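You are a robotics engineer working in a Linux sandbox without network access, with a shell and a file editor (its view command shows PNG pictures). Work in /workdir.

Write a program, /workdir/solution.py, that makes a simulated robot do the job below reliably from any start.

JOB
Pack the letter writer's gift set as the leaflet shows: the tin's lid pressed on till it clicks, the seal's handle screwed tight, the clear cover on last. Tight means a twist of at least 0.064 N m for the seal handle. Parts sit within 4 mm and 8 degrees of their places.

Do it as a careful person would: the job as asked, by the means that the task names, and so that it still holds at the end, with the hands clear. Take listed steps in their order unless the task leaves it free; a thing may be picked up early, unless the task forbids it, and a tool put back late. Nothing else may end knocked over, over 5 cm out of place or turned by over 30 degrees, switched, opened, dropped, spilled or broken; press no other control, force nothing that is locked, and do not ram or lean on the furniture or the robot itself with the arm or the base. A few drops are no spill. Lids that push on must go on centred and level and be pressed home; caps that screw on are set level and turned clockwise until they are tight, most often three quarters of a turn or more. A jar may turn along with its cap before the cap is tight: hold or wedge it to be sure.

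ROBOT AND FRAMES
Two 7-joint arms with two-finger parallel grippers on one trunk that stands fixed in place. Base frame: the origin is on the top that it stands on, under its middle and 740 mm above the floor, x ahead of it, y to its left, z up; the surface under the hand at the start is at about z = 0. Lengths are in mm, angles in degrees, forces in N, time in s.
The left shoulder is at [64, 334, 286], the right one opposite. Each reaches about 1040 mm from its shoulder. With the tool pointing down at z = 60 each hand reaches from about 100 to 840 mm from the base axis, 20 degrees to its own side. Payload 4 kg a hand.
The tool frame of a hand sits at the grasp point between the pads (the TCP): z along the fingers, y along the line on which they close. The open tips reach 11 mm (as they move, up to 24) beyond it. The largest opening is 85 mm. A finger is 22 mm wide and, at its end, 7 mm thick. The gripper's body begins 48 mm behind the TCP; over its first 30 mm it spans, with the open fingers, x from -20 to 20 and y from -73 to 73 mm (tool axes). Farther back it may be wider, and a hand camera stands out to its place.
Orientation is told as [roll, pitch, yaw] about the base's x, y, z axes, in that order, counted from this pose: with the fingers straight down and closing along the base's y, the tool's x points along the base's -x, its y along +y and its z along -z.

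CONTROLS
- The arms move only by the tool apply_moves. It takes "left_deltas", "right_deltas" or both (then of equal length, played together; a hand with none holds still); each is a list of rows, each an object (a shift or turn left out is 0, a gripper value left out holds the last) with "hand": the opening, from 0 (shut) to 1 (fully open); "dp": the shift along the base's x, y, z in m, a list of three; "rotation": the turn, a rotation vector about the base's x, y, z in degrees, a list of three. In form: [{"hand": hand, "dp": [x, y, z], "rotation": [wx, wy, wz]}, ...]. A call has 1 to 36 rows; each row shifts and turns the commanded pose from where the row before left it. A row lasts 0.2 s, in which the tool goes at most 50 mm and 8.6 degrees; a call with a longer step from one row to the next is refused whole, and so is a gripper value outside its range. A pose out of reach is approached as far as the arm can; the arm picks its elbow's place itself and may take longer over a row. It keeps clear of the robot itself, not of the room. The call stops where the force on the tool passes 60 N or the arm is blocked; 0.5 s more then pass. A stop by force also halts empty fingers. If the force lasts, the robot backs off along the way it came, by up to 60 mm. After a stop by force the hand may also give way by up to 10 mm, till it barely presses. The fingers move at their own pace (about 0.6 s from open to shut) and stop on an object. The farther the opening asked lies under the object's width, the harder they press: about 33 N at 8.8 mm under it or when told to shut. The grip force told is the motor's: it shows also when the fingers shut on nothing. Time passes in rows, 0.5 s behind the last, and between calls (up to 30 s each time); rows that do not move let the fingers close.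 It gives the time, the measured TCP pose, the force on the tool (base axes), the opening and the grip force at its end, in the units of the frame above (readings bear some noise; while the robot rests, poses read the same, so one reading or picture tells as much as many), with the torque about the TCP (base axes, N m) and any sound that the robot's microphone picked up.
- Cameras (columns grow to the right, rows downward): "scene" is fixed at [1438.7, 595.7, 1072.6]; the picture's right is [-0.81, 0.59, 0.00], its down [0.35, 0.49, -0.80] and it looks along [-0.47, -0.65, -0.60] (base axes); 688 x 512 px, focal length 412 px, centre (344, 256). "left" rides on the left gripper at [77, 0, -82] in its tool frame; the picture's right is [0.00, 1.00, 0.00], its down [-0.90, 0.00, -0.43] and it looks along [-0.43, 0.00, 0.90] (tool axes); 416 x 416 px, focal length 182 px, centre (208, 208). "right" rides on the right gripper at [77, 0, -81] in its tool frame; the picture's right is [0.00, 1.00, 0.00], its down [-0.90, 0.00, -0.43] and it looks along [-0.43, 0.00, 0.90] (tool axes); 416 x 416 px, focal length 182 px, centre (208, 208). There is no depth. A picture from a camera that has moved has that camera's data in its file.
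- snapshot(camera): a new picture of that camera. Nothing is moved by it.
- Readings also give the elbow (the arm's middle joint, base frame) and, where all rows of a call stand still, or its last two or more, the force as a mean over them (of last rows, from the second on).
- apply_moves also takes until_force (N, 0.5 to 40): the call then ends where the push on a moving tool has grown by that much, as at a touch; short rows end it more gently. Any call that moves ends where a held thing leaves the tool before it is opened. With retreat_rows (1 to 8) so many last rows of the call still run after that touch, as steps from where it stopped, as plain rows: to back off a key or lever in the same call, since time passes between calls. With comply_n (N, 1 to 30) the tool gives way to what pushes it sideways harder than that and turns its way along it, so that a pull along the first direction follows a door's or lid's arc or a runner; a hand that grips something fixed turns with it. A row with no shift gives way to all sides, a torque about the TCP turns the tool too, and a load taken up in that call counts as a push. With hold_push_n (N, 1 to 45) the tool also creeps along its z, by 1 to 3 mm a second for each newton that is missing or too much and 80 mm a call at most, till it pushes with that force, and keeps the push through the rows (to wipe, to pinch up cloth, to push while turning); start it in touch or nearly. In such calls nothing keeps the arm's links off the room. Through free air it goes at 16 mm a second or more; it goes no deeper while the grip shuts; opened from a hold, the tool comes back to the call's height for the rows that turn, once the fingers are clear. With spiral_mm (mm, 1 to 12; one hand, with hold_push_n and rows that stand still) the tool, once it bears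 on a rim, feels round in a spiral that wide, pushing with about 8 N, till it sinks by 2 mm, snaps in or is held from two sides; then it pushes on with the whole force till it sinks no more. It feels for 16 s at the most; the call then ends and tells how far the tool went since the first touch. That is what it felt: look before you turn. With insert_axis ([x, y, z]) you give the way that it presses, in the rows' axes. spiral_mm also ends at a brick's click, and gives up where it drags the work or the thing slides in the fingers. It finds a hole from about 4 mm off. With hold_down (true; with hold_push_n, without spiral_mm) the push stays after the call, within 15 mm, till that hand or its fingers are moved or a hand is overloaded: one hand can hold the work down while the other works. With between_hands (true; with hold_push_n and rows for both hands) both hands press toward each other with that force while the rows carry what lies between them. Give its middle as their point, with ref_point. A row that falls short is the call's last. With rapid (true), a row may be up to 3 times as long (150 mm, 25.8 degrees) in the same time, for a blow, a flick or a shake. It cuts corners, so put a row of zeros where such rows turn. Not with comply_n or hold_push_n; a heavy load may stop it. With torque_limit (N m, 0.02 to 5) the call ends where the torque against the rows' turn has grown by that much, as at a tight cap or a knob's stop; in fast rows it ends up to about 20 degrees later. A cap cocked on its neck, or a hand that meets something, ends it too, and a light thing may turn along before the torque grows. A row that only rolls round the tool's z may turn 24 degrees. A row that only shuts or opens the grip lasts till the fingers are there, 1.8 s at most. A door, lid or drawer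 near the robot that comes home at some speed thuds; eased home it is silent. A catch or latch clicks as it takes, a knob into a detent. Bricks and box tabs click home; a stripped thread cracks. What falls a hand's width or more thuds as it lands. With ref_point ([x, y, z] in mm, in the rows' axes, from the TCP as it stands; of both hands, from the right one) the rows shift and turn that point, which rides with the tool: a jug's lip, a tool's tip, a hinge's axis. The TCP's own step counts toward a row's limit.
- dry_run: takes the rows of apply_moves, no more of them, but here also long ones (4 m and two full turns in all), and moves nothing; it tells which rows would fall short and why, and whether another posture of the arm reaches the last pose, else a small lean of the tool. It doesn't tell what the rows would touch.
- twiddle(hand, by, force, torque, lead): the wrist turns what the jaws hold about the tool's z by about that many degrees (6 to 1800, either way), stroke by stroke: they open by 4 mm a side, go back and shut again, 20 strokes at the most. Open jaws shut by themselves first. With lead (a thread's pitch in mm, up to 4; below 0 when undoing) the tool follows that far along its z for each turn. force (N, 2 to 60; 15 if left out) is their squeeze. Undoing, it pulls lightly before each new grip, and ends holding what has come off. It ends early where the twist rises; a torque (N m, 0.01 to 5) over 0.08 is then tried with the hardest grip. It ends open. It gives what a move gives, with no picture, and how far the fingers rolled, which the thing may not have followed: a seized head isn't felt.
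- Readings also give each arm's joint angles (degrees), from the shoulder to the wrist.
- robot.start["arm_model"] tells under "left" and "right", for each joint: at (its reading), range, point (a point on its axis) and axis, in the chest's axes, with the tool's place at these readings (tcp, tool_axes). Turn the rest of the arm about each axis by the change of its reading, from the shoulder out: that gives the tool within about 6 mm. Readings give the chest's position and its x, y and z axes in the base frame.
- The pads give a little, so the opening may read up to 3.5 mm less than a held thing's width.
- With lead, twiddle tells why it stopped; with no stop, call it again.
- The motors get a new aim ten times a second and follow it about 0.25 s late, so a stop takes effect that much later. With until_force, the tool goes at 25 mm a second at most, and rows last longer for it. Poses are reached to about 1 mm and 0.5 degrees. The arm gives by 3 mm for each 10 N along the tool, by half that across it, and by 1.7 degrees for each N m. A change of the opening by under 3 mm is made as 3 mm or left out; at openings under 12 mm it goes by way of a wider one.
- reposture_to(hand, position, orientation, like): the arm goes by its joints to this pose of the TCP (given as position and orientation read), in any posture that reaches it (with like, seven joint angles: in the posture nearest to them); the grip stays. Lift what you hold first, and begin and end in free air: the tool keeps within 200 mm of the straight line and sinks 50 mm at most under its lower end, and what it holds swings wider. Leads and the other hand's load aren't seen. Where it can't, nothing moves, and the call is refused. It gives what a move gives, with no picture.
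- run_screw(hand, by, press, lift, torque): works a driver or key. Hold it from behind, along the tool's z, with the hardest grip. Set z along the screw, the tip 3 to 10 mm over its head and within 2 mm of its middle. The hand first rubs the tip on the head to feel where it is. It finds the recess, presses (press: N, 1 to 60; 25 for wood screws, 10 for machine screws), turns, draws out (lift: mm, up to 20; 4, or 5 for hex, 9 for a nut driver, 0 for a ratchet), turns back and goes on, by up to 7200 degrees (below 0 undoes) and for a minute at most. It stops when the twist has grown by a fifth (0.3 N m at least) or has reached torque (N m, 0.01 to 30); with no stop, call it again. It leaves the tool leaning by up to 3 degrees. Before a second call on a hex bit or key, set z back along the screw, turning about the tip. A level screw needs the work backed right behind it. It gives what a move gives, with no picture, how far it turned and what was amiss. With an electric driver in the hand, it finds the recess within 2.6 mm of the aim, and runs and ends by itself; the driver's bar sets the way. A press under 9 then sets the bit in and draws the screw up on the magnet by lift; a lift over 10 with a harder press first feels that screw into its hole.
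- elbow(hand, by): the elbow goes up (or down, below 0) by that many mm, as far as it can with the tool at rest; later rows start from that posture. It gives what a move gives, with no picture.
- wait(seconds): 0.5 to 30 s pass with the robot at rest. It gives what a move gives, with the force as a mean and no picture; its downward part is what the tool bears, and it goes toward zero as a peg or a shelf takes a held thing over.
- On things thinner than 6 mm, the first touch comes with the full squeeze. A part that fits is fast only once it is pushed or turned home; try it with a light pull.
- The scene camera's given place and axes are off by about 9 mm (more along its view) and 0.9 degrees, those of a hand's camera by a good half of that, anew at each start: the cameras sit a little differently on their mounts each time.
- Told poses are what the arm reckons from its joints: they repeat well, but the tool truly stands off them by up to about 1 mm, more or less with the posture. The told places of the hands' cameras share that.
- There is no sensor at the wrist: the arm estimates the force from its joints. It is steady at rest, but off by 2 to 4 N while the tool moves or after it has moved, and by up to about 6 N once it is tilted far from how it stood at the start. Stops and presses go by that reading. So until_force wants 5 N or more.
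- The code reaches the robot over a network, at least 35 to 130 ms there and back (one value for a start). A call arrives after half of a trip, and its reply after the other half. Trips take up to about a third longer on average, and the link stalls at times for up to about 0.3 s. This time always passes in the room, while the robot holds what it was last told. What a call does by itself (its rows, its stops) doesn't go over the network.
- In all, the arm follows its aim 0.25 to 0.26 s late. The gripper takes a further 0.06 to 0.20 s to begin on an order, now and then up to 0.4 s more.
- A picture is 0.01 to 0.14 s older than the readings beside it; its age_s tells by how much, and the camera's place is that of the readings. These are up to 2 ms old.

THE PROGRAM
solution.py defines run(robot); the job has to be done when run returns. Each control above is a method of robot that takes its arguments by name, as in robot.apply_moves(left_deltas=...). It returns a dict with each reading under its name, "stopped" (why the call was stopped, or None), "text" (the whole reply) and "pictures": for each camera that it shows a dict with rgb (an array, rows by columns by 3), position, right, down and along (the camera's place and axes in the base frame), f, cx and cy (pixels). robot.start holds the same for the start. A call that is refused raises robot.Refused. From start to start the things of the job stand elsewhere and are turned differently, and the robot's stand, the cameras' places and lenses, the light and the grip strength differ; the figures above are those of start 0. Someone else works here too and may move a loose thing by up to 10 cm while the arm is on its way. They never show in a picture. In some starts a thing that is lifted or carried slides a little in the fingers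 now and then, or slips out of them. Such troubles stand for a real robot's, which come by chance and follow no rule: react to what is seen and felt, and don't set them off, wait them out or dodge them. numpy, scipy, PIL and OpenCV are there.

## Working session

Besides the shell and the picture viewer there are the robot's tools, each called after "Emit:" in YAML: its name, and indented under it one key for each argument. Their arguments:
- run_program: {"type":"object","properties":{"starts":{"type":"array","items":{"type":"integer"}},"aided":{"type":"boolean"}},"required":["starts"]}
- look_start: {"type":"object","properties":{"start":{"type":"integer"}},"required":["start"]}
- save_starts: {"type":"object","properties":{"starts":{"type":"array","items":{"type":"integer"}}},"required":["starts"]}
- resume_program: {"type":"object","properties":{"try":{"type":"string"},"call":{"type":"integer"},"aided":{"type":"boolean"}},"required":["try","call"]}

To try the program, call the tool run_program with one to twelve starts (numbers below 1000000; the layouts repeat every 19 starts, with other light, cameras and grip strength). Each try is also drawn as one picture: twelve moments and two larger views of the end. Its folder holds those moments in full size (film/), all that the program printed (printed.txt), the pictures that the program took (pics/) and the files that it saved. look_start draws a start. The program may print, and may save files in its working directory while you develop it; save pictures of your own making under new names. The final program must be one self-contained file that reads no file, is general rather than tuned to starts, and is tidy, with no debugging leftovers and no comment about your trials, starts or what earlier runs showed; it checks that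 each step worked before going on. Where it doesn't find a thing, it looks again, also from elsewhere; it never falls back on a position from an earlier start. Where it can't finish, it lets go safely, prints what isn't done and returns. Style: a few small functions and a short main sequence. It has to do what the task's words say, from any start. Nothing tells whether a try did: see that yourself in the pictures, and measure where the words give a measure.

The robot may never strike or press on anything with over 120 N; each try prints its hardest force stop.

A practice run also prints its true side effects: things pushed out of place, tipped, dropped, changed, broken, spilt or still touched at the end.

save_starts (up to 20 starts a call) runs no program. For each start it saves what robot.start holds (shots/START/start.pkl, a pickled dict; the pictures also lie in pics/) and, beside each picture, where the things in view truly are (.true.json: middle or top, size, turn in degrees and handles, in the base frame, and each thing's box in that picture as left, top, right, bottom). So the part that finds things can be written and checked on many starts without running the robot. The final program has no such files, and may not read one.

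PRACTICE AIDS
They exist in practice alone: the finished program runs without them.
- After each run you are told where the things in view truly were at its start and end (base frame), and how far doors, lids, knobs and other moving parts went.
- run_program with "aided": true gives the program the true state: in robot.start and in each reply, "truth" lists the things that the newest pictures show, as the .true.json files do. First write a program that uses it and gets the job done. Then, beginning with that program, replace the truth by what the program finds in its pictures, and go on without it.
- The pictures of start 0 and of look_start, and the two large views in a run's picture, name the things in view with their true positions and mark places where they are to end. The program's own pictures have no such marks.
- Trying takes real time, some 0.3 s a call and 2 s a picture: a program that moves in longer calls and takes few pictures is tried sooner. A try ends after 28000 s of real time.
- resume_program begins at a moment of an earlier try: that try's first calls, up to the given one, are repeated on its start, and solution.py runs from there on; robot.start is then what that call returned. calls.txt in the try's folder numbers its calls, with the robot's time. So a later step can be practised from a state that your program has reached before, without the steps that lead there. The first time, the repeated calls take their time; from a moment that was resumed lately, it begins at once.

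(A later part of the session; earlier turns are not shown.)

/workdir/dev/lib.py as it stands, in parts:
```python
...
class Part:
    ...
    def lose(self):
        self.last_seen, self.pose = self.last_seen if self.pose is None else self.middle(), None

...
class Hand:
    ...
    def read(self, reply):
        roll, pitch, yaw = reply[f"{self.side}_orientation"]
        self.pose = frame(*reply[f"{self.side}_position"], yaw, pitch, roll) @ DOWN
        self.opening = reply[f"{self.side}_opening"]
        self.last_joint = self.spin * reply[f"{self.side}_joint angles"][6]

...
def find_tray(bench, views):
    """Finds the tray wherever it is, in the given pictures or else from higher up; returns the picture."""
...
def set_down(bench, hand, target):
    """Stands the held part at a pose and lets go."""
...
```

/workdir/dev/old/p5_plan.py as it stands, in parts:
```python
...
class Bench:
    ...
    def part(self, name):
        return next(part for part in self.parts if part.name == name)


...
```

```bash
cd /workdir/dev; cat p3_view.py p4_parts.py
```

```text
# ---------------------------------------------------------------- pictures

class View:
    """A picture of a hand's camera, with the camera's place corrected by the hand's calibration."""

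    def __init__(self, picture, hand):
        self.hand, self.tool, self.opening = hand, hand.pose, hand.opening
        self.told = np.eye(4)
        self.told[:3] = np.array([picture[key] for key in ("right", "down", "along", "position")]).T
        self.focal, self.centre = picture["f"], np.array([picture["cx"], picture["cy"]]) - 0.5
        self.rgb = cv2.GaussianBlur(np.asarray(picture["rgb"], np.float32), (0, 0), 0.7)
        self.calibrate(hand.mount)

    def calibrate(self, mount):
        self.camera = nudged(self.told, mount)
        self.eye = self.camera[:3, 3]

    def project(self, points):
        local = (points - self.eye) @ self.camera[:3, :3]
        return self.centre + self.focal * local[..., :2] / np.maximum(local[..., 2:], 1.0)

    def ground(self, pixels, z=0.0):
        """Where the rays through the pixels meet the level z."""
        slope = (np.asarray(pixels, float) - self.centre) / self.focal
        rays = np.concatenate([slope, np.ones_like(slope[..., :1])], -1) @ self.camera[:3, :3].T
        return self.eye + rays * (z - self.eye[2]) / np.minimum(rays[..., 2:], -1e-3)

    def mask(self, solids, grow=0):
        """The pixels that convex solids cover."""
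        mask = np.zeros(self.rgb.shape[:2], np.uint8)
        for solid in solids:
            pixels = self.project(solid[(solid - self.eye) @ self.camera[:3, 2] > 15])
            if len(pixels) > 2:
                cv2.fillConvexPoly(mask, cv2.convexHull(np.round(pixels * 8).astype(np.int32)), 1, shift=3)
        return grown(mask, grow)

    @cached_property
    def free(self):
        """The pixels that the hand's own gripper does not hide."""
        points = apply(self.tool, finger_points(round(self.opening))).reshape(-1, 2, 15, 3)
        hidden = self.mask(points[first:first + 2, side].reshape(-1, 3)
                           for side in (0, 1) for first in range(len(points) - 1))
        hidden[320:] = hidden[0] = hidden[:, [0, -1]] = True
        return ~grown(hidden, 2)

    @cached_property
    def hsv(self):
        """Hue, saturation and value, evened out so that the table has TABLE_COLOUR everywhere."""
        ratio, cast = self.compare(self.hand.table_colour)
        is_table = (np.exp(-(cast / 0.05) ** 2) * self.free)[..., None]
        near = cv2.GaussianBlur(np.dstack([ratio * is_table, is_table]).astype(np.float32), (0, 0), 22) + 0.02
        evened = ratio * near[..., 3:] / near[..., :3] * TABLE_COLOUR
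        return cv2.cvtColor(evened.astype(np.float32), cv2.COLOR_RGB2HSV)

    def compare(self, colour):
        """Each pixel's ratio to a colour, and how far it is from being that colour in some light or shade."""
        ratio = (self.rgb + 4) / (colour + 4)
        return ratio, np.where(ratio.mean(2) > 0.5, np.ptp(ratio, axis=2) / ratio.mean(2), 1.0)

    def coloured(self, *names):
        hue, saturation, value = np.moveaxis(self.hsv, 2, 0)
        return np.any([((hue - h0) % 360 <= h1 - h0) & (s0 <= saturation) & (saturation <= s1) & (v0 <= value) & (value <= v1)
                       for h0, h1, s0, s1, v0, v1 in map(COLOURS.get, names)], axis=0)


def grown(mask, pixels):
    """The mask made wider, or narrower for a count below zero."""
    kernel = cv2.getStructuringElement(cv2.MORPH_ELLIPSE, (2 * abs(pixels) + 1,) * 2)
    return (cv2.dilate if pixels > 0 else cv2.erode)(mask.astype(np.uint8), kernel) > 0


def sample(image, pixels, mode=cv2.INTER_LINEAR):
    pixels = np.clip(pixels, -1e4, 1e4).astype(np.float32)
    if pixels.ndim == 2:
        return sample(image, pixels[None], mode)[0]
    return cv2.remap(image, pixels[..., 0], pixels[..., 1], mode)


def within(mask, pixels):
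    return sample(mask.view(np.uint8), pixels, cv2.INTER_NEAREST) > 0


def find_steps(image, pixels, normals, reach, level):
    """Looks along each normal for the steepest rise in level(colours); returns its pixel and its strength."""
    along = np.arange(-reach - 1.0, reach + 1.01, 0.25)
    profile = level(sample(image, pixels[:, None] + along[:, None] * normals[:, None], cv2.INTER_CUBIC))
    response, along = profile[:, 4:] - profile[:, :-4], along[2:-2]
    best = response.argmax(1)
    inner = np.clip(best, 2, len(along) - 3)
    before, peak, after = (response[np.arange(len(best)), inner + k] for k in (-2, 0, 2))
    offset = along[inner] + 0.25 * (before - after) / np.minimum(before - 2 * peak + after, -1e-3)
    return pixels + np.clip(offset, -reach, reach)[:, None] * normals, np.where(best == inner, peak, 0.0)


def contrast(colours):
    """The greatest difference so far from the colour at which each row begins."""
    return np.maximum.accumulate(np.linalg.norm(colours - colours[:, :1], axis=2), axis=1)


def rectangle_rim(x, y, length, width, spacing=5.0):
    """Points on a level rectangle's sides with their outward normals."""
    rims = []
    for axis, sign in itertools.product((0, 1), (-1, 1)):
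        half, across = (length / 2, width / 2)[axis], (width / 2, length / 2)[axis] - 2.5
        rim = np.zeros((int(2 * across / spacing) + 1, 4))
        rim[:, axis], rim[:, 1 - axis], rim[:, 2 + axis] = sign * half, np.linspace(-across, across, len(rim)), sign
        rims.append(rim + [x, y, 0, 0])
    return np.vstack(rims)


def tray_rims():
    """Points on the edges of the tray's top, with normals that point onto the bright top."""
    circle = ring(1.0, 0)[:, :2]
    rims = np.vstack([rectangle_rim(0, 0, *TRAY_SIZE) * [1, 1, -1, -1], rectangle_rim(*DIE_POCKET, 25.8, 25.8),
                      *[rectangle_rim(*pocket, 31.7, 31.7) for pocket in BOTTLE_POCKETS],
                      *[rectangle_rim(*pocket, 71.8, 16.8) for pocket in STICK_POCKETS],
                      np.c_[TIN_POCKET + 19.7 * circle, circle]])
    return np.c_[rims[:, :2], np.full(len(rims), TRAY_TOP)], np.c_[rims[:, 2:], np.zeros(len(rims))]


RIM_POINTS, RIM_NORMALS = tray_rims()


def match_rims(view, free, tray, reach):
    """Pairs points of the tray's rims with the edges that a picture shows."""
    pixels = view.project(apply(tray, RIM_POINTS))
    along = view.project(apply(tray, RIM_POINTS + 0.1 * np.cross([0, 0, 1], RIM_NORMALS))) - pixels
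    onto = view.project(apply(tray, RIM_POINTS + 0.1 * RIM_NORMALS)) - pixels
    normals = unit(along[:, ::-1] * [1, -1])
    normals *= np.sign((normals * onto).sum(1, keepdims=True))
    found, strength = find_steps(view.rgb, pixels, normals, reach, lambda colours: colours.mean(2))
    good = (strength > 5) & within(free, pixels)
    return RIM_POINTS[good], found[good], normals[good]


def level_change(x, y, yaw):
    return np.array([x, y, 0, 0, 0, yaw])


def fit_tray(views, tray, reaches, mount=None, hiding=()):
    """Fits the tray's pose, and the camera's mount if one is given; also tells what share of the rims fits."""
    def misses(unknown):
        moved = nudged(tray, level_change(*unknown[:3]))
        if mount is not None:
            for view in views:
                view.calibrate(unknown[3:])
        return np.concatenate([((view.project(apply(moved, points)) - found) * normals).sum(1)
                               for view, (points, found, normals) in zip(views, matches)])

    unknown = np.zeros(3) if mount is None else np.r_[np.zeros(3), mount]
    stiffness = [0.3, 0.3, 3.0] if mount is None else [0.1, 0.1, 0.3, 0.4, 0.4, 0.4, 3.0, 3.0, 3.0]
    frees = [view.free & ~view.mask(hiding, 1) for view in views]
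    for reach in reaches:
        moved = nudged(tray, level_change(*unknown[:3]))
        matches = [match_rims(view, free, moved, reach) for view, free in zip(views, frees)]
        unknown, miss = solve(misses, unknown, reach / 5, stiffness)
    shown = sum(within(free, view.project(apply(moved, RIM_POINTS))).sum() for view, free in zip(views, frees))
    return nudged(tray, level_change(*unknown[:3])), unknown[3:], np.sum(np.abs(miss) < 0.6) / max(shown, 80)


def tray_pattern(scale):
    """The tray's top as seen from above: bright, with dark pockets."""
    pattern = np.zeros((170, 250), np.float32)
    pattern[10:160, 10:240] = 1
    pockets = [(p, 32, 32) for p in BOTTLE_POCKETS] + [(p, 72, 17) for p in STICK_POCKETS] + [(DIE_POCKET, 26, 26)]
    for (x, y), length, width in pockets:
        pattern[int(85 + x - length / 2):int(85 + x + length / 2), int(125 + y - width / 2):int(125 + y + width / 2)] = 0
    for (x, y), radius in ((TIN_POCKET, 20), (POST, 14)):
        cv2.circle(pattern, (int(125 + y), int(85 + x)), radius, 0, -1)
    return cv2.resize(pattern, None, fx=1 / scale, fy=1 / scale, interpolation=cv2.INTER_AREA)


def search_tray(view, scale=3.0):
    """The pose of the best match for the tray anywhere in a picture."""
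    pattern, grey, finds = tray_pattern(scale), view.rgb.mean(2), []
    span = np.arange(-480, 480, scale)
    plane = lattice(span, span, [TRAY_TOP]).reshape(len(span), len(span), 3)
    for yaw in range(0, 360, 4):
        points = apply(frame(*view.ground([208, 150])[:2], 0, yaw), plane)
        top = sample(grey, view.project(points))
        likeness = cv2.matchTemplate(np.where(top > 0, top, 100).astype(np.float32), pattern, cv2.TM_CCOEFF_NORMED)
        row, column = np.unravel_index(likeness.argmax(), likeness.shape)
        middle = points[row + pattern.shape[0] // 2, column + pattern.shape[1] // 2]
        finds.append((likeness[row, column], frame(*middle[:2], 0, yaw)))
    return max(finds, key=lambda find: find[0])[1]


def learn_colours(views, tray):
    """Notes the colours that a hand's camera gives to the tray's top and to the table round it."""
    def colour_at(points):
        pixels = [view.project(apply(tray, points)) for view in views]
        colours = np.vstack([sample(view.rgb, spots)[within(view.free, spots)] for view, spots in zip(views, pixels)])
        brightness = colours.mean(1, keepdims=True)
        return np.median(colours / brightness, axis=0) * np.median(brightness)

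    hand, rim = views[0].hand, rectangle_rim(0, 0, TRAY_SIZE[0] + 70, TRAY_SIZE[1] + 70)
    hand.table_colour, hand.tray_colour = colour_at(rim[:, :3] * [1, 1, 0]), colour_at(RIM_POINTS + 4 * RIM_NORMALS)


def find_leaflet(views, tray):
    """The leaflet's pose: paper, which is paler than the table, within its edges and none beyond them."""
    width, height = LEAFLET_SIZE
    along, up = np.linspace(-0.48, 0.48, 30) * width, np.linspace(0.03, 0.6, 12) * height
    inside = np.vstack([lattice([0], along, [5]), lattice([0], (5 - width / 2, width / 2 - 5), up)])
    outside = np.vstack([lattice([5], along, [-5]), lattice([0], (-5 - width / 2, width / 2 + 5), up)])
    best = np.array([-140.0, 0.0, 0.0])
    for steps in ((8, 8, 2.5), (2, 1, 0.7)):
        trials = best + lattice(np.arange(-8, 9), np.arange(-18, 19), np.arange(-6, 7)) * steps
        poses = [tray @ frame(x, y, 0, yaw, -LEAFLET_LEAN) for x, y, yaw in trials]
        inner, outer = (np.array([apply(pose, points) for pose in poses]) for points in (inside, outside))
        score = np.zeros(len(poses))
        for view in views:
            pale = np.clip((0.26 - view.hsv[..., 1]) / 0.06, 0, 1)
            a, b = view.project(inner), view.project(outer)
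            score += ((sample(pale, a) - sample(pale, b)) * within(view.free, a) * within(view.free, b)).sum(1)
        best = trials[score.argmax()]
    return poses[score.argmax()]


# ---------------------------------------------------------------- the parts in pictures

LIKE_ENOUGH, MERIT_ENOUGH = 0.55, 1.15

# How stiffly a fit holds the shifts along and the turns about the base's axes.
RESTING = np.array([0.02, 0.02, 1e3, 1e3, 1e3, 0.02])
FALLEN = np.array([0.05, 0.05, 0.05, 0.04, 0.04, 0.02])
PLUMB = np.array([1e3, 1e3, 0.05, 1e3, 1e3, 0.3])


def hidden(bench, view, part):
    """The pixels that other things cover; a small part covers only those that show its colours."""
    mask = view.mask([*bench.fixtures(), bench.post_solid()], 2)
    for other in bench.known():
        if other is not part and (covered := view.mask(other.solids(), 2)).any():
            mask |= covered if other.shape is COVER else covered & grown(view.coloured(*other.all_colours()), 1)
    return mask


class Sight:
    """What one view can tell about one part."""

    def __init__(self, bench, view, part):
        self.view, self.part = view, part
        self.tray_top = view.mask([apply(bench.tray, block(*TRAY_SIZE, 0) + [0, 0, TRAY_TOP])])
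        tray_sides = view.mask([bench.tray_solid()], 2) & ~grown(self.tray_top, -1)
        bare_tray = self.tray_top & (view.compare(view.hand.tray_colour)[1] < 0.04)
        self.free = view.free & ~tray_sides & ~hidden(bench, view, part)
        self.marks = [view.coloured(*group) & ~bare_tray for group in part.marks]
        self.own = view.coloured(*part.all_colours()) & ~bare_tray
        self.evidence = np.select([self.own, bare_tray | view.coloured("table")], [1.0, 0.0], 0.45).astype(np.float32)

    def sees_top(self, pose):
        return apply(inv(pose), self.view.eye)[2] > self.part.shape.size[2]

    def silhouette(self, pose):
        """The pixels that the part covers, without what lies under the tray's top."""
        shape = self.part.shape
        solids = [apply(pose, solid) for solid in shape.solids]
        mask = self.view.mask(solids)
        if (mask & self.tray_top).any():
            mask &= ~self.tray_top | self.view.mask(np.maximum(solid, [-np.inf, -np.inf, TRAY_TOP])
                                                    for solid in solids if solid[:, 2].max() > TRAY_TOP)
        if shape.hole:
            mask &= ~self.view.mask([apply(pose, ring(shape.hole, shape.size[2] * self.sees_top(pose)))])
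        return mask

    def shown(self, pose):
        """The share of the part that would be in view."""
        return within(self.free, self.view.project(apply(pose, np.vstack(self.part.shape.solids)))).mean()

    def likeness(self, pose, spill=1.5, marked=True):
        """Near 1 if the part's colours fill its silhouette and end at its outline, and if its marks show."""
        mask = self.silhouette(pose)
        inside, around = grown(mask, -1) & self.free, grown(mask, 4) & ~grown(mask, 1) & self.free
        if inside.sum() < 12 or not around.any():
            return 0.0
        shares = [min(mark[inside].mean() / 0.12, 1.0) for mark in self.marks]
        amiss = 1 - shares[-1] + sum(abs(self.sees_top(pose) - share) for share in shares[:-1])
        return self.evidence[inside].mean() - spill * self.own[around].mean() - 0.6 * marked * amiss

    def steps(self, pose, reach):
        """Points of the part's outline that are in view, the steps that the picture shows near them, and their strengths."""
        points, normals = map(np.vstack, zip(*[outline(self.view, solid, pose) for solid in self.part.shape.solids]))
        pixels = self.view.project(apply(pose, points))
        if reach > 2:
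            found, strength = find_steps(cv2.blur(self.evidence, (3, 3)), pixels, -normals, reach, lambda own: 50 * own)
        else:
            found, strength = find_steps(self.view.rgb, pixels, -normals, reach, contrast)
        sunk = within(self.tray_top, pixels) & (apply(pose, points)[:, 2] < TRAY_TOP - 1)
        seen = within(self.free, pixels) & ~sunk & ~within(self.silhouette(pose), pixels + 2 * normals)
        return points[seen], found[seen], normals[seen], strength[seen]

    def edges(self, pose, reach):
        *pairs, strength = self.steps(pose, reach)
        return [column[strength > 5] for column in pairs]

    def agreement(self, pose):
        """The share of the part's outline that lies on steps in the picture."""
        points, found, _, strength = self.steps(pose, 2)
        miss = np.linalg.norm(self.view.project(apply(pose, points)) - found, axis=1)
        return np.sum((strength > 5) / (1 + miss ** 4)) / max(len(miss), 10)

    def blobs(self):
        """The middle of each patch of the part's colours, with its area."""
        for mask in (self.own,) if np.array_equal(self.own, self.marks[0]) else (self.own, self.marks[0]):
            patches = grown(grown(mask & self.free, 1), -1).astype(np.uint8)
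            for left, top, width, height, area in cv2.connectedComponentsWithStats(patches)[2][1:]:
                if area > 25:
                    yield np.array([left + (width - 1) / 2, top + (height - 1) / 2]), area


def outline(view, solid, pose, count=64):
    """Points of a convex solid that lie on its outline, with their outward normals in the picture."""
    pixels = view.project(apply(pose, solid))
    order = cv2.convexHull(pixels.astype(np.float32), returnPoints=False)[:, 0]
    order = np.r_[order, order[0]]
    sides = np.diff(pixels[order], axis=0)
    ends = np.r_[0, np.cumsum(np.linalg.norm(sides, axis=1))]
    along = np.arange(0.5, ends[-1], max(ends[-1] / count, 1.5))
    points = np.column_stack([np.interp(along, ends, column) for column in solid[order].T])
    return points, unit(sides[np.searchsorted(ends, along) - 1][:, ::-1] * [1, -1])


def fit_part(sights, pose, stiffness, reaches=(6, 3, 2, 1.5)):
    """The pose near the given one whose outline best matches the pictures."""
    pivot = frame(*apply(pose, sights[0].part.shape.bulk))

    def changed(change):
        return nudged(pivot, change) @ inv(pivot) @ pose

    def misses(change):
        moved = changed(change)
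        return np.concatenate([((sight.view.project(apply(moved, points)) - found) * normals).sum(1) + change[6]
                               for sight, (points, found, normals) in zip(sights, matches)])

    change = np.zeros(7)    # shift, turn, and by how many pixels the part looks swollen
    for reach in reaches:
        matches = [sight.edges(changed(change), reach) for sight in sights]
        change, _ = solve(misses, change * [1, 1, 1, 1, 1, 1, 0], reach / 2.5, np.r_[stiffness, 1.0])
    return changed(change)


def judge(sights, pose, stiffness, reaches=(6, 3, 2, 1.5)):
    """Fits a pose to the sights that show it; gives (likeness, pose)."""
    sights = [sight for sight in sights if sight.shown(pose) > 0.6]
    if not sights:
        return 0.0, pose
    pose = fit_part(sights, pose, stiffness, reaches)
    return np.mean([sight.likeness(pose) * (sight.shown(pose) > 0.5) for sight in sights]), pose


def likely_rests(part):
    """The tilts to try for a part: the one that it has, the usual one, or all if it has gone astray."""
    if part.pose is not None:
        return [min(part.shape.rests, key=lambda rest: abs(rest - tilt(part.pose)))]
    return part.shape.rests[:1] if part.last_seen is None else part.shape.rests


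def resting_attitudes(part, rest):
    """Poses that lay the part on z = 0 at a tilt, turned all ways."""
    turns = part.shape.turns
    yaws = range(0, 360, 15) if rest else range(0, 360 // turns if turns else 1, 10)
    return [part.on_table(frame(yaw=yaw, pitch=rest)) for yaw in yaws]


def tumbled_attitudes(part):
    """Poses that tip the part any way in which it may have come to lie."""
    turns, tilts = part.shape.turns, range(30, max(*part.shape.rests, 30) + 10, 30)
    tips = [np.eye(4)] + [frame(yaw=way, pitch=tipped) @ frame(yaw=-way) for tipped in tilts for way in range(0, 360, 30)]
    return [tip @ frame(yaw=yaw) for tip in tips for yaw in range(0, 360 // turns if turns else 1, 30)]


def resting_finds(bench, sights):
    """Poses on the table that explain patches of the part's colours, as (likeness, pose)."""
    part = sights[0].part
    finds = [] if part.pose is None else [judge(sights, part.pose, RESTING)]
    for sight, rest in itertools.product(sights, likely_rests(part)):
        attitudes = resting_attitudes(part, rest)
        for pixel, area in sight.blobs():
            spot = sight.view.ground(pixel, TRAY_TOP)
            if not bench.in_work_area(spot) or bench.beside_tray(spot) < 0:
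                continue
            height = apply(attitudes[0], part.shape.bulk)[2]
            poses = [part.centred(attitude, sight.view.ground(pixel, height)) for attitude in attitudes]
            if not 0.12 < area / max(sight.silhouette(poses[0]).sum(), 1) < 4:
                continue
            if len(sights) > 1 and any(likeness > 0.8 and gap(poses[0], pose) < 8 and abs(tilt(pose) - rest) < 1
                                       for likeness, pose in finds):
                continue
            finds += [judge(sights, pose, RESTING) for pose in sorted(poses, key=sight.likeness)[-2:]
                      if sight.likeness(pose) > 0.2]
    return finds


def find_parts(bench, parts, views):
    """Gives each of the parts the best pose on the table that no better match takes; the cover first, as it hides others."""
    for group in ([part for part in parts if part.shape is COVER], [part for part in parts if part.shape is not COVER]):
        finds = [(likeness, part, pose) for part in group
                 for likeness, pose in resting_finds(bench, [Sight(bench, view, part) for view in views])]
        for part in group:
            part.lose()
        for likeness, part, pose in sorted(finds, key=lambda find: -find[0]):
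            taken = any(other.pose is not None and np.linalg.norm(other.middle() - part.middle(pose)) < 20
                        for other in group)
            if likeness > LIKE_ENOUGH and part.pose is None and not taken:
                part.pose = pose


def hot_spots(sights, centre, count=3):
    """The points round a centre at which all views most show a patch of the part's colours."""
    shape, span = sights[0].part.shape, np.arange(-160, 161, 4)
    points = lattice(span + centre[0], span + centre[1], np.arange(-12, 50, 3) + shape.bulk[2])
    votes = 0.0
    for sight in sights:
        scale = sight.view.focal / (sight.view.eye[2] - TRAY_TOP)
        filling = round(1.2 * shape.hole * scale)
        patches = np.mean([grown(grown(mask & sight.free, filling), -filling) for mask in (sight.own, sight.marks[0])], 0)
        peaks = cv2.GaussianBlur(patches, (0, 0), 14 * scale) - cv2.GaussianBlur(patches, (0, 0), 42 * scale)
        votes += sample(peaks, sight.view.project(points).reshape(len(span), -1, 2)).ravel()
    for _ in range(count):
        spot = points[votes.argmax()]
        votes[np.linalg.norm((points - spot)[:, :2], axis=1) < 30] = -1.0
        yield spot


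def fallen_finds(bench, sights, centre):
    """Poses of a part that may lie any way up, on the tray or leaning on something, as (merit, pose)."""
    def best_fits(poses, stiffness, bonus):
        poses = sorted(poses, key=lambda pose: sum(sight.likeness(pose) for sight in sights))[-6:]
        for likeness, pose in (judge(sights, pose, stiffness, (9, 6, 3, 3, 2, 1.5)) for pose in poses):
            yield likeness + np.mean([sight.agreement(pose) for sight in sights]) + bonus, pose

    part = sights[0].part
    for spot in filter(bench.in_work_area, hot_spots(sights, centre)):
        yield from best_fits([part.centred(attitude, spot) for attitude in tumbled_attitudes(part)], FALLEN, 0.0)
        levels = (POCKET_FLOOR, TRAY_TOP) if bench.beside_tray(spot) < 0 else (0.0,)
        for level, rest in itertools.product(levels, part.shape.rests):
            poses = [at_height(part.centred(pose, spot), level + pose[2, 3]) for pose in resting_attitudes(part, rest)]
            yield from best_fits(poses, RESTING, 0.15)


def find_fallen(bench, part, views, centre):
    part.lose()
    finds = fallen_finds(bench, [Sight(bench, view, part) for view in views], centre)
    merit, pose = max(finds, key=lambda find: find[0], default=(0.0, None))
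    part.pose = pose if merit > MERIT_ENOUGH else None
```

```bash
cd /workdir/dev; cat p5_plan.py
```

```text
# ---------------------------------------------------------------- free room and ways through it

MARGIN_COSTS = {14.0: 0.0, 8.0: 0.4, 4.0: 1.6, 1.5: 5.0}
HEADROOM, TALLEST = 19.0, 280.0


class Terrain:
    """The height of all that stands on the table, as one map for each margin kept round things."""
    CORNER, CELLS = np.array([-400, -1000]), (1600, 2000)

    def __init__(self, bench, leave_out=()):
        left_out = [part.name for part in leave_out]
        solids = bench.fixtures() + [solid + [0, 0, 1.5] for part in bench.known() if part.name not in left_out
                                     for solid in part.solids()]
        self.unknown = max([part.shape.size[2] + 2.0 for part in bench.missing()], default=0.0)
        if bench.leaflet is None:
            self.unknown = TALLEST
        else:
            beyond = apply(bench.tray, block(900, 300, TALLEST) + [0, WORK_AREA[1][1] + 195, 0])
            solids += [bench.tray_solid(), bench.post_solid(), beyond]
        self.maps = {margin: np.zeros(self.CELLS, np.float32) for margin in MARGIN_COSTS}
        for solid in sorted(solids, key=lambda solid: solid[:, 2].max()):
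            hull = cv2.convexHull(np.round((solid[:, :2] - self.CORNER)[:, ::-1] * 8).astype(np.int32))
            for margin, heights in self.maps.items():
                cv2.fillConvexPoly(heights, hull, solid[:, 2].max(), shift=3)
                cv2.polylines(heights, [hull], True, solid[:, 2].max(), round(2 * margin), shift=3)

    def lack(self, points, margin=14.0, floor=0.0):
        """How far the points have to rise to be on top of everything."""
        rows, columns = np.clip(np.round(points[:, :2] - self.CORNER), 0, np.subtract(self.CELLS, 1)).astype(int).T
        return np.max(np.maximum(self.maps[margin][rows, columns], floor) - points[:, 2])

    def cramp(self, hand, pose, opening):
        """How tight it is for the hand at a pose; infinite where it would touch."""
        points = hand.hull(pose, opening)
        return next((cost for margin, cost in MARGIN_COSTS.items() if self.lack(points, margin) < 0), np.inf)

    def safe_height(self, hand, pose, load):
        """How high the tool has to travel here; an empty hand keeps above where any small part might be."""
        points = hand.hull(pose, load.width if load else hand.jaws)
        if load:
            length, width, height = load.part.shape.size
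            sides = [np.linspace(-size / 2, size / 2, int(size / 20) + 2) for size in (length, width)]
            points = np.vstack([points, apply(pose @ load.hold, lattice(*sides, (0, 0.7 * height)))])
        return pose[2, 3] + HEADROOM + self.lack(points, floor=max(self.unknown, 0.0 if load else 50.0))

    def hover(self, hand, pose, load=None):
        return at_height(pose, max(self.safe_height(hand, pose, load), pose[2, 3]))

    def routes(self, hand, start, goal, load=None):
        """Ways straight up, across and straight down to the goal, the shortest and lowest first."""
        found = []
        for bulge in (0, 70, -70, 150, -150, 250):
            poses = hand.swing(start, goal, bulge, CAREFUL if load else BRISK)
            heights = maximum_filter1d([self.safe_height(hand, pose, load) for pose in poses], 3)
            heights = np.minimum(np.maximum.accumulate(heights), np.maximum.accumulate(heights[::-1])[::-1])
            poses = [at_height(pose, max(height, pose[2, 3])) for pose, height in zip(poses, heights)]
            if all(map(hand.reaches, poses[1:])):
                way = [*poses[:1] * 2 * bool(poses[0][2, 3] > start[2, 3] + 1), *poses[1:],
                       *[poses[-1], goal] * bool(poses[-1][2, 3] > goal[2, 3] + 0.01)]
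                length = sum(np.linalg.norm((b - a)[:3, 3]) for a, b in itertools.pairwise([start, *way]))
                found.append((length + 4 * bool(load) * heights.mean(), way))
        return [way for _, way in sorted(found, key=lambda option: option[0])]


def make_way(bench, hand=None):
    """Sends all hands but the given one back to their own sides."""
    for other in bench.hands:
        if other is not hand and np.linalg.norm((other.pose - other.home)[:3, 3]) > 10:
            follow(other, Terrain(bench).routes(other, other.aim, other.home))


def follow(hand, routes):
    way = next(filter(hand.can_follow, routes), None)
    if way is None:
        raise Trouble(f"the {hand.side} hand has no way there")
    hand.move(*way)


def travel(bench, hand, goal):
    make_way(bench, hand)
    follow(hand, Terrain(bench).routes(hand, hand.aim, goal))


def carry(bench, hand, target):
    """Brings the held part over a pose, clear of all that is there."""
    terrain = Terrain(bench, [hand.load.part])
    goal = terrain.hover(hand, target @ inv(hand.load.hold), hand.load)
    follow(hand, terrain.routes(hand, hand.aim, goal, hand.load))


def look_at(bench, spot, height, hands=None, yaw=None, beyond=0.0):
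    """A picture of a spot, with the tool at about the given height and yaw and the camera over the spot or beyond it."""
    terrain, options = Terrain(bench), []
    for hand, rise, turn, slant in itertools.product(hands or bench.hands, (0, 40, 90), range(-180, 180, 20), (0, 60)):
        pose = frame(*spot[:2], height + rise, (yaw or 0.0) + turn) @ frame(CAMERA_AHEAD - beyond - slant) @ DOWN
        cost = hand.strain(pose) + rise / 40 + slant / 30 + gap(hand.pose, pose) / 500
        if np.isfinite(cost) and terrain.safe_height(hand, pose, None) < pose[2, 3] + 6:
            options.append((cost + (yaw is not None) * abs(turn) / 40, hand, pose))
    for _, hand, pose in sorted(options, key=lambda option: option[0])[:10]:
        make_way(bench, hand)
        way = next(filter(hand.can_follow, terrain.routes(hand, hand.aim, pose)[:2]), None)
        if way:
            hand.move(*way)
            return hand.look()
    raise Trouble("no hand can look there")


# ---------------------------------------------------------------- choosing a grip

@dataclass
class Plan:
    part: Part
    hand: Hand
    grasp: np.ndarray       # the tool's pose
    width: float            # between the part's faces
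    span: float             # across the part as it lies
    hold: np.ndarray        # the part's pose in the tool's frame
    target: np.ndarray      # the part's pose at the end
    direct: bool            # whether that is its place in the tray


def squared(part):
    """The poses that the part may have once the fingers have turned a pair of its faces upright."""
    pose, attitudes = part.pose, [part.pose]
    if part.shape is STICK:
        attitudes = [frame(yaw=heading(pose[:, 0]), pitch=-np.degrees(np.arcsin(pose[2, 0])))]
    elif part.lies():
        yaws = range(0, 180, 30) if tilt(pose) > 170 else [heading(pose[:, 2])]
        attitudes = [frame(yaw=yaw, pitch=tilt(pose)) for yaw in yaws]
    return [part.centred(attitude, apply(pose, part.shape.bulk)) for attitude in attitudes]


def grasps(part):
    """Tool poses that take the part between the pads, as (cost, pose, width, span, hold)."""
    shape, corners = part.shape, np.vstack(part.solids())
    if part.lies():
        turns, leans = (0, 180), (-50, -42, -34, -26, -12, 0, 12, 26, 40, 50, 60)
        height, below = shape.waist, min(shape.widths[0] / 2 - 1.5, 11)
    else:
        turns, leans = range(0, 360, 90 if len(shape.widths) > 1 else 30), (0, -15, 15, -30, 30)
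        height, below = shape.pinch + 5, 5
    rises = (0, 3.5) if part.is_settled() else (0, 3.5, 7)
    for pose, turn, lean, rise in itertools.product(squared(part), turns, leans, rises):
        width = shape.widths[turn // 90 % len(shape.widths)]
        depth = (below - rise - 11 * np.sin(np.radians(abs(lean)))) / np.cos(np.radians(lean))
        middle = frame(*apply(pose, [0, 0, height]), heading(pose[:, 1]) - 90 + turn, lean)
        grasp = middle @ DOWN @ frame(z=depth - tip_reach(width))
        span = np.clip(np.ptp(corners @ grasp[:3, 1]), width, min(1.4 * width, FULL_OPENING - 10))
        cost = 2 * (rise + span / min(shape.widths)) + (not part.lies()) * abs(lean) / 5
        yield cost, grasp, width, span, inv(grasp) @ pose


def over_tray(pose, width):
    """The tool pose, raised if need be so that the fingertips stay off the tray's top."""
    return shifted(pose, z=max(TRAY_TOP + 1.3 - apply(pose, finger_points(width))[:, 2].min(), 0.0))


def ranked_plans(bench, part, hands, targets, direct):
    """All ways to take the part to one of the targets, the best first."""
    around, there = Terrain(bench, [part]), Terrain(bench, [part, *bench.beneath(part) * direct])
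    steepest = 5 if direct and part.shape is HANDLE else 35 if direct else 66
    found = []
    for hand, (cost, grasp, width, span, hold) in itertools.product(hands, grasps(part)):
        cost += max(hand.strain(grasp), hand.strain(shifted(grasp, z=100))) + gap(hand.pose, grasp) / 1000
        cost += around.cramp(hand, grasp, span + 10)
        cost += 2 * sum(plan.hand is hand and np.abs(plan.grasp - grasp)[:3, :3].max() < 0.2 for plan in part.failed)
        for target in targets if np.isfinite(cost) else ():
            end = over_tray(target @ inv(hold), width) if direct else target @ inv(hold)
            yaw, lean, roll = tool_angles(end)
            if abs(roll) < 25 and abs(lean) < steepest and np.isfinite(hand.strain(end)):
                extra = hand.strain(end) + there.cramp(hand, end, width + 6) + gap(grasp, end) / 500 + abs(roll) / 3
                extra += max(abs(lean), abs(tool_angles(grasp)[1])) / 10 + abs(wrap(yaw - tool_angles(grasp)[0])) / 300
                found.append((cost + extra, Plan(part, hand, grasp, width, span, hold, target, direct)))
    return [plan for cost, plan in sorted(found, key=lambda option: option[0]) if np.isfinite(cost)]


def is_feasible(bench, plan):
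    """Whether the arm can go through the whole of a plan."""
    hand, terrain = plan.hand, Terrain(bench, [plan.part])
    make_way(bench, hand)
    there = terrain.routes(hand, hand.aim, plan.grasp)
    onward = terrain.routes(hand, plan.grasp, plan.target @ inv(plan.hold), Load(plan.part, plan.width, plan.hold))
    return bool(there and onward) and hand.can_follow(there[0] + onward[0])


def free_spots(bench, part):
    """Roomy spots on the table between the part and the tray."""
    terrain, radius = Terrain(bench, [part]), max(part.shape.size[:2]) / 2 + 22
    disc = np.vstack([ring(share * radius, 1.0) for share in (0.2, 0.6, 1.0)])
    spots = [spot for spot in apply(bench.tray, lattice(np.arange(-60, 181, 30), np.arange(-360, 421, 30), [0]))
             if terrain.lack(spot + disc) < 0]
    spots.sort(key=lambda spot: np.linalg.norm(spot - part.middle()) + np.linalg.norm(spot - bench.tray[:3, 3]))
    return spots[:18:3]


def options(bench, part, hands, stage):
    """A choice of plans that bring the part into its place (stage 0), or to a free spot, upright (1) or on its side (2)."""
    if stage == 0:
        turns = part.shape.turns or 12
        return ranked_plans(bench, part, hands, [bench.place(part) @ frame(yaw=360 * i / turns) for i in range(turns)], True)[:8]
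    attitude = part.on_table(frame(pitch=min(part.shape.rests, key=lambda rest: abs(rest - 90 * (stage - 1)))))
    attitude = shifted(attitude, *-part.middle(attitude)[:2])
    targets = [frame(*spot, yaw) @ attitude for spot in free_spots(bench, part) for yaw in range(0, 360, 45)]
    return ranked_plans(bench, part, hands, targets, False)[:60:4]


def plan_move(bench, part, hands, aside=False):
    """The most useful move that the arm can make and that leads on to the next, or None."""
    for stage in (0, 1) if part.is_settled() and not part.lies() and not aside else (1, 2):
        for plan in options(bench, part, hands, stage):
            leads_on = stage == 0 or options(bench, replace(part, pose=plan.target), bench.hands, stage - 1)
            if leads_on and is_feasible(bench, plan):
                return plan
    return None


def next_move(bench, part):
    """A plan for the part or, if no hand can get at it, one that takes a neighbour out of the way."""
    def clearance(other):
        return np.linalg.norm(other.middle() - part.middle()) - max(other.shape.size) / 2

    neighbours = [other for other in bench.known() if other is not part and not other.packed and clearance(other) < 70]
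    for thing in [part, *sorted(neighbours, key=clearance)]:
        if plan := plan_move(bench, thing, bench.hands, aside=thing is not part):
            return plan
    part.lose()
    raise Trouble("no hand can take it where it lies")
```

```bash
cd /workdir/dev; cat p6_job.py
```

```text
# ---------------------------------------------------------------- looking round

RIMS_FITTING = 0.5

# Spots in the tray's frame, with the tool's height: to calibrate from, to see it all, and to search closely.
CALIBRATION = (40, -80, 170), (60, 90, 200), (0, 0, 110), (30, -70, 170)
OVERVIEW = (100, -300, 220), (130, -30, 220), (110, 220, 220), (80, 400, 220), (-110, 330, 220)
COMBING = [(x, y, 160) for x in (200, 30, -170) for y in range(-400, 500, 210)[::1 if x != 30 else -1]]


def looks(bench, spots, hands=None, yaws=itertools.repeat(None), beyond=0.0):
    """Pictures of those of the spots (x, y and the tool's height) that a hand can look at."""
    for spot, yaw in zip(spots, yaws):
        with suppress(Trouble):
            yield look_at(bench, spot, spot[2], hands, yaw, beyond)


def wrist_yaws(hand, spot, turns):
    """The tool's yaws over a spot for some turns of the last joint, beginning on the side where it is."""
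    return heading(spot - hand.shoulder) + 180.0 + np.copysign(1, hand.last_joint) * np.array(turns)


def refit_tray(bench, view, enough=RIMS_FITTING):
    """Follows the tray if it has shifted a little; tells whether the picture shows it there."""
    solids = [apply(part.pose, solid) for part in bench.known() for solid in part.shape.solids] + [bench.post_solid()]
    fits = []
    for change in lattice((0, -5, 5), (0, -5, 5), (0, -3, 3)):
        fits.append(fit_tray([view], nudged(bench.tray, level_change(*change)), (4, 2.5, 1.5), hiding=solids))
        if fits[-1][2] > 0.75:
            break
    tray, _, share = max(fits, key=lambda fit: fit[2])
    if share > enough:
        bench.move_tray(tray)
    return share > enough


def find_tray(bench, views):
    """Finds the tray wherever it is, in the given pictures or else from higher up; returns the picture."""
    before = bench.tray
    for view in itertools.chain(views, looks(bench, [(x, y, 330) for x in (430, 600) for y in (-100, 150, -330)])):
        bench.move_tray(search_tray(view))
        if refit_tray(bench, view, RIMS_FITTING if view.hand.mount.any() else 0.3):
            return view
        bench.move_tray(before)
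    raise Trouble("the tray is nowhere to be seen")


def calibrate(bench, hand):
    """Finds how the hand's camera sits, from views of the tray with the wrist turned different ways."""
    for rise in (0, 20, 50):
        yaws = wrist_yaws(hand, bench.tray[:3, 3], (100, 35, -30, -95))
        spots = apply(bench.tray, np.multiply(CALIBRATION, [1, -np.sign(hand.shoulder[1]), 1]))
        views = list(looks(bench, spots + [0, 0, rise], [hand], yaws))
        if len(views) > 1:
            tray, mount, share = fit_tray(views, bench.tray, (10, 8, 5, 3, 2, 1.5), hand.mount)
            if share > 0.7:
                bench.tray, hand.mount = tray, mount
                learn_colours(views, tray)
                return views
        find_tray(bench, reversed(views))
    raise Trouble(f"the {hand.side} camera could not be calibrated")


def get_bearings(bench, pictures):
    """Finds the tray and the leaflet, calibrates both cameras and looks for all parts."""
    view = find_tray(bench, [View(pictures[hand.side], hand) for hand in reversed(bench.hands)])
    learn_colours([view], bench.tray)
    bench.leaflet = find_leaflet([view], bench.tray)
    views = [view for hand in bench.hands for view in calibrate(bench, hand)]
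    bench.leaflet = find_leaflet(views, bench.tray)
    survey(bench, bench.parts)


def survey(bench, parts):
    """Looks for parts over the whole table, then more closely."""
    views = []
    for spots in (OVERVIEW, COMBING):
        views += looks(bench, apply(bench.tray, spots))
        find_parts(bench, bench.missing(), views)
        if all(part.pose is not None for part in parts):
            return


def look_round(bench, part, spot):
    """Looks for a part from three sides of a spot and, if it shows far off, from three sides of where it shows."""
    for hand in bench.hands:
        hand.jaws = FULL_OPENING
    for _ in range(2):
        hand = min(bench.hands, key=lambda hand: np.linalg.norm(hand.wrist(frame(*spot) @ DOWN)))
        views = list(looks(bench, [[*spot[:2], 75 + part.shape.size[2] + TRAY_TOP]] * 3, None, wrist_yaws(hand, spot, (115, 0, -115)), 90))
        if len(views) < 2:
            return
        if bench.beside_tray(spot) < 50:
            refit_tray(bench, views[0])
        find_fallen(bench, part, views, spot)
        if part.pose is None or np.linalg.norm((part.middle() - spot)[:2]) < 70:
            return
        spot = part.middle()


def search(bench, part):
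    """Looks for a part round where it last was, then on the tray, then everywhere."""
    for spot in () if part.last_seen is None else (part.last_seen, bench.tray[:3, 3]):
        look_round(bench, part, spot)
        if part.pose is not None:
            return
    survey(bench, [part])
    if part.pose is not None:
        look_round(bench, part, part.middle())


def look_closely(bench, plan):
    """Measures a part on the table and its neighbours from straight above; returns the plan made anew."""
    part, expected = plan.part, plan.part.middle()
    view = look_at(bench, expected, 150 if part.shape is COVER else 75 + expected[2], [plan.hand], tool_angles(plan.grasp)[0])
    near = [other for other in bench.known() if other.is_settled() and np.linalg.norm(other.middle() - expected) < 150
            and Sight(bench, view, other).shown(other.pose) > 0.7]
    find_parts(bench, near + bench.missing(), [view])
    if part.pose is None or np.linalg.norm(part.middle() - expected) > 20:
        raise Trouble("it is not where it was")
    plan = plan_move(bench, part, [plan.hand], aside=not plan.direct)
    if plan is None:
        raise Trouble("this hand can't take it after all")
    return plan


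# ---------------------------------------------------------------- handling a part

ATTEMPTS = 7
THREAD = 1000.0     # degrees that the handle turns, at least, before it is tight
NUDGES = (0, 0), (1, 0), (-1, 0), (0, 1), (0, -1), (2, 0), (-2, 0)


def is_still_there(bench, hand, part):
    """Whether a new picture from where the hand is agrees with the part's pose."""
    sight = Sight(bench, hand.look(), part)
    pose = fit_part([sight], part.pose, RESTING if part.is_settled() else PLUMB)
    across = np.linalg.norm(np.cross(part.middle(pose) - part.middle(), unit(part.middle() - sight.view.eye)))
    return sight.shown(pose) < 0.4 or across < 5 and gap(pose, part.pose) < 15 and sight.likeness(pose, marked=False) > 0.4


def pick(bench, plan):
    """Takes the part, making sure that it is still there and that the fingers have it."""
    part, hand = plan.part, plan.hand
    hand.jaws = plan.span + 10
    tips = apply(plan.grasp, finger_points(plan.width))[:, 2].min()
    travel(bench, hand, shifted(plan.grasp, z=np.vstack(part.solids())[:, 2].max() + 8 - tips))
    if not is_still_there(bench, hand, part):
        part.lose()
        raise Trouble("it is no longer there")
    if hand.feel(plan.grasp) > 3:
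        raise Trouble("something is in the fingers' way")
    hand.grip(plan.width - 9)
    if not plan.width - 5 < hand.opening < plan.span + 3:
        raise Trouble("the fingers missed it")
    hold = plan.hold.copy()
    hold[::2, 3] = (inv(hand.pose) @ plan.grasp @ hold)[::2, 3]     # across the fingers, they centre it
    hand.load = Load(part, plan.width, hold)


def insert(bench, hand, seat):
    """Lowers the held part into its seat on the tray; where it meets a rim, lifts it and tries a little aside."""
    load = hand.load
    carry(bench, hand, bench.tray @ seat)
    above = hand.aim[2, 3]
    for nudge in NUDGES:
        if not refit_tray(bench, hand.look()):
            raise Trouble("the tray is not where it was")
        end = bench.tray @ seat @ inv(load.hold) @ frame(*nudge)
        if hand.feel(at_height(end, above - 5)) < 2:
            hand.feel(over_tray(shifted(end, z=-3), load.width))
        if hand.pose[2, 3] - over_tray(end, load.width)[2, 3] < load.part.shape.slack:
            return
        hand.move(at_height(hand.aim, above))
    raise Trouble("it does not go in")


def set_down(bench, hand, target):
    """Stands the held part at a pose and lets go."""
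    carry(bench, hand, target)
    hand.feel(shifted(target, z=-4) @ inv(hand.load.hold))
    part = hand.load.part
    let_go(bench, hand)
    part.pose = target


def let_go(bench, hand):
    """Opens the fingers a little and lifts them clear."""
    hand.load = None
    if hand.jaws < hand.opening + 3:
        hand.grip(hand.opening + 6)
    hand.move(Terrain(bench).hover(hand, shifted(hand.aim, z=15)))


def screw_tight(hand):
    """Turns the held handle until the twist is well past tight; a stop before the thread's end is tried again."""
    hand.load, turned, was_tight = None, 0.0, False
    for _ in range(5):
        text = hand.call("twiddle", hand=hand.side, by=1440, force=15, torque=0.1, lead=1.0)["text"]
        hand.aim, hand.jaws = hand.pose, hand.opening
        rolled, tight = float(re.search(r"rolled: ([-\d.]+)", text)[1]), "rose to the torque" in text
        turned += rolled
        if tight and (turned > THREAD or was_tight and rolled < 20):
            return
        was_tight = tight
    raise Trouble("it does not get tight")


def press_home(bench, hand, lid):
    """Presses on the lid's middle with the shut fingertips, harder and harder, until it clicks."""
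    hand.grip(0)
    top = frame(*bench.place(lid)[:2, 3], lid.place[2] + lid.shape.size[2] + tip_reach(0), tool_angles(hand.aim)[0]) @ DOWN
    hand.move(shifted(top, z=10))
    hand.feel(shifted(top, z=-6))
    for force in (15, 25, 35, 45):
        if not hand.clicked:
            hand.play([hand.aim] * 10, hold_push_n=force)
    hand.play([shifted(hand.aim, z=40)])
    hand.aim = hand.pose
    if not hand.clicked:
        raise Trouble("it does not click")


def sits_in_place(bench, hand, part):
    """Whether a picture from where the hand is shows the part in its place."""
    view = hand.look()
    before = bench.tray
    refit_tray(bench, view)
    part.pose = bench.tray @ inv(before) @ part.pose
    return Sight(bench, view, part).likeness(part.pose, spill=0.0, marked=False) > LIKE_ENOUGH


def put_in(bench, plan):
    """Seats the held part, fastens it if it is the handle or the lid, and checks it."""
    part, hand, origin, seat = plan.part, plan.hand, plan.part.pose, inv(bench.tray) @ plan.target
    hand.clicked = False
    try:
        insert(bench, hand, seat)
    except Trouble:
        if hand.load:
            set_down(bench, hand, origin)
            find_tray(bench, looks(bench, apply(bench.tray, [(0, 0, 220)])))
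        raise
    part.pose = bench.tray @ seat
    if part.shape is HANDLE:
        screw_tight(hand)
        part.pose = shifted(part.pose, z=-3)
    let_go(bench, hand)
    if part.shape is LID:
        press_home(bench, hand, part)
    part.packed = sits_in_place(bench, hand, part)
    if not part.packed:
        part.lose()
        raise Trouble("it does not sit in its place")


def free_hands(bench):
    """Sets down whatever a hand still holds, and lifts the fingers from among the things."""
    for hand in bench.hands:
        if hand.load:
            with suppress(Trouble):
                hand.feel(shifted(hand.aim, z=-hand.load.part.pose[2, 3] - 3))
        if hand.load or Terrain(bench).safe_height(hand, hand.aim, None) > hand.aim[2, 3] + 10:
            let_go(bench, hand)


def make_move(bench, plan):
    """Carries out a plan, after a close look; a part that did not rest on the table has to be found anew afterwards."""
    part, settled = plan.part, plan.part.is_settled()
    try:
        if settled:
            plan = look_closely(bench, plan)
        pick(bench, plan)
        if plan.direct:
            put_in(bench, plan)
        else:
            set_down(bench, plan.hand, plan.target)
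    except Trouble:
        part.failed.append(plan)
        raise
    finally:
        if not settled:
            part.lose()


def pack(bench, part):
    """Finds the part and brings it to its place, by way of a free spot if it must be stood up or passed on."""
    for _ in range(ATTEMPTS):
        if part.packed or not all(other.packed for other in bench.beneath(part)):
            return
        try:
            free_hands(bench)
            if part.pose is None:
                search(bench, part)
            if part.pose is None:
                return print(f"{part.name}: not found")
            make_move(bench, next_move(bench, part))
        except Trouble as trouble:
            print(f"{part.name}: {trouble}")


def run(robot):
    bench = Bench([Hand(robot, side) for side in ("left", "right")])
    *contents, cover = bench.parts
    try:
        get_bearings(bench, robot.start["pictures"])
        for part in contents * 2:
            pack(bench, part)
        if all(part.packed for part in contents):
            pack(bench, cover)
        free_hands(bench)
        make_way(bench)
    except Trouble as trouble:
        print(trouble)
    undone = [part.name for part in bench.parts if not part.packed]
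    print("Not packed: " + ", ".join(undone) if undone else "The gift set is packed.")
```

```bash
cd /workdir/dev; cat ed.py; python3 - <<'E'
import re
s=open('p6_job.py').read()
s=s.replace("""            set_down(bench, hand, origin)
            find_tray(bench""","""            set_down(bench, hand, origin)
            part.lose()
            find_tray(bench""")
open('p6_job.py','w').write(s)
E
sed -i 's/^CHANCE=.*/CHANCE=lambda p:{STICK:.3,BOTTLE:.3,ROLL:.3,COVER:0.3}.get(p.shape,.7)/' stress.py
cat main.py stress.py > ms.py; sh build.sh ms.py; cp lib.py old/v20.py; ls old; ls ../runs | tail -5
```

```text
def sub(f,a,b,n=1):
    s=open('/workdir/dev/'+f).read(); assert s.count(a)>=1,(f,a); assert n!=1 or s.count(a)==1,(f,a,s.count(a)); open('/workdir/dev/'+f,'w').write(s.replace(a,b))
def func(f,name,new,end=None):
    import re
    s=open('/workdir/dev/'+f).read(); m=re.search(r'^( *)def '+name+r'\(',s,re.M); ind=m.group(1)
    e=re.compile(r'\n+(?= {0,%d}\S)'%len(ind)).search(s,s.index('\n',m.start())+1)
    j=e.start() if e else len(s.rstrip('\n'))
    open('/workdir/dev/'+f,'w').write(s[:m.start()]+new.strip('\n')+s[j:])
mech.py
p0_geom.py
p1_set.py
p2_hand.py
p3_view.py
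p4_v16.py
p5_plan.py
p5_v16.py
p6_v16.py
v16.py
v20.py
016_start31
016_start34
017_start12
017_start15
017_start7
```

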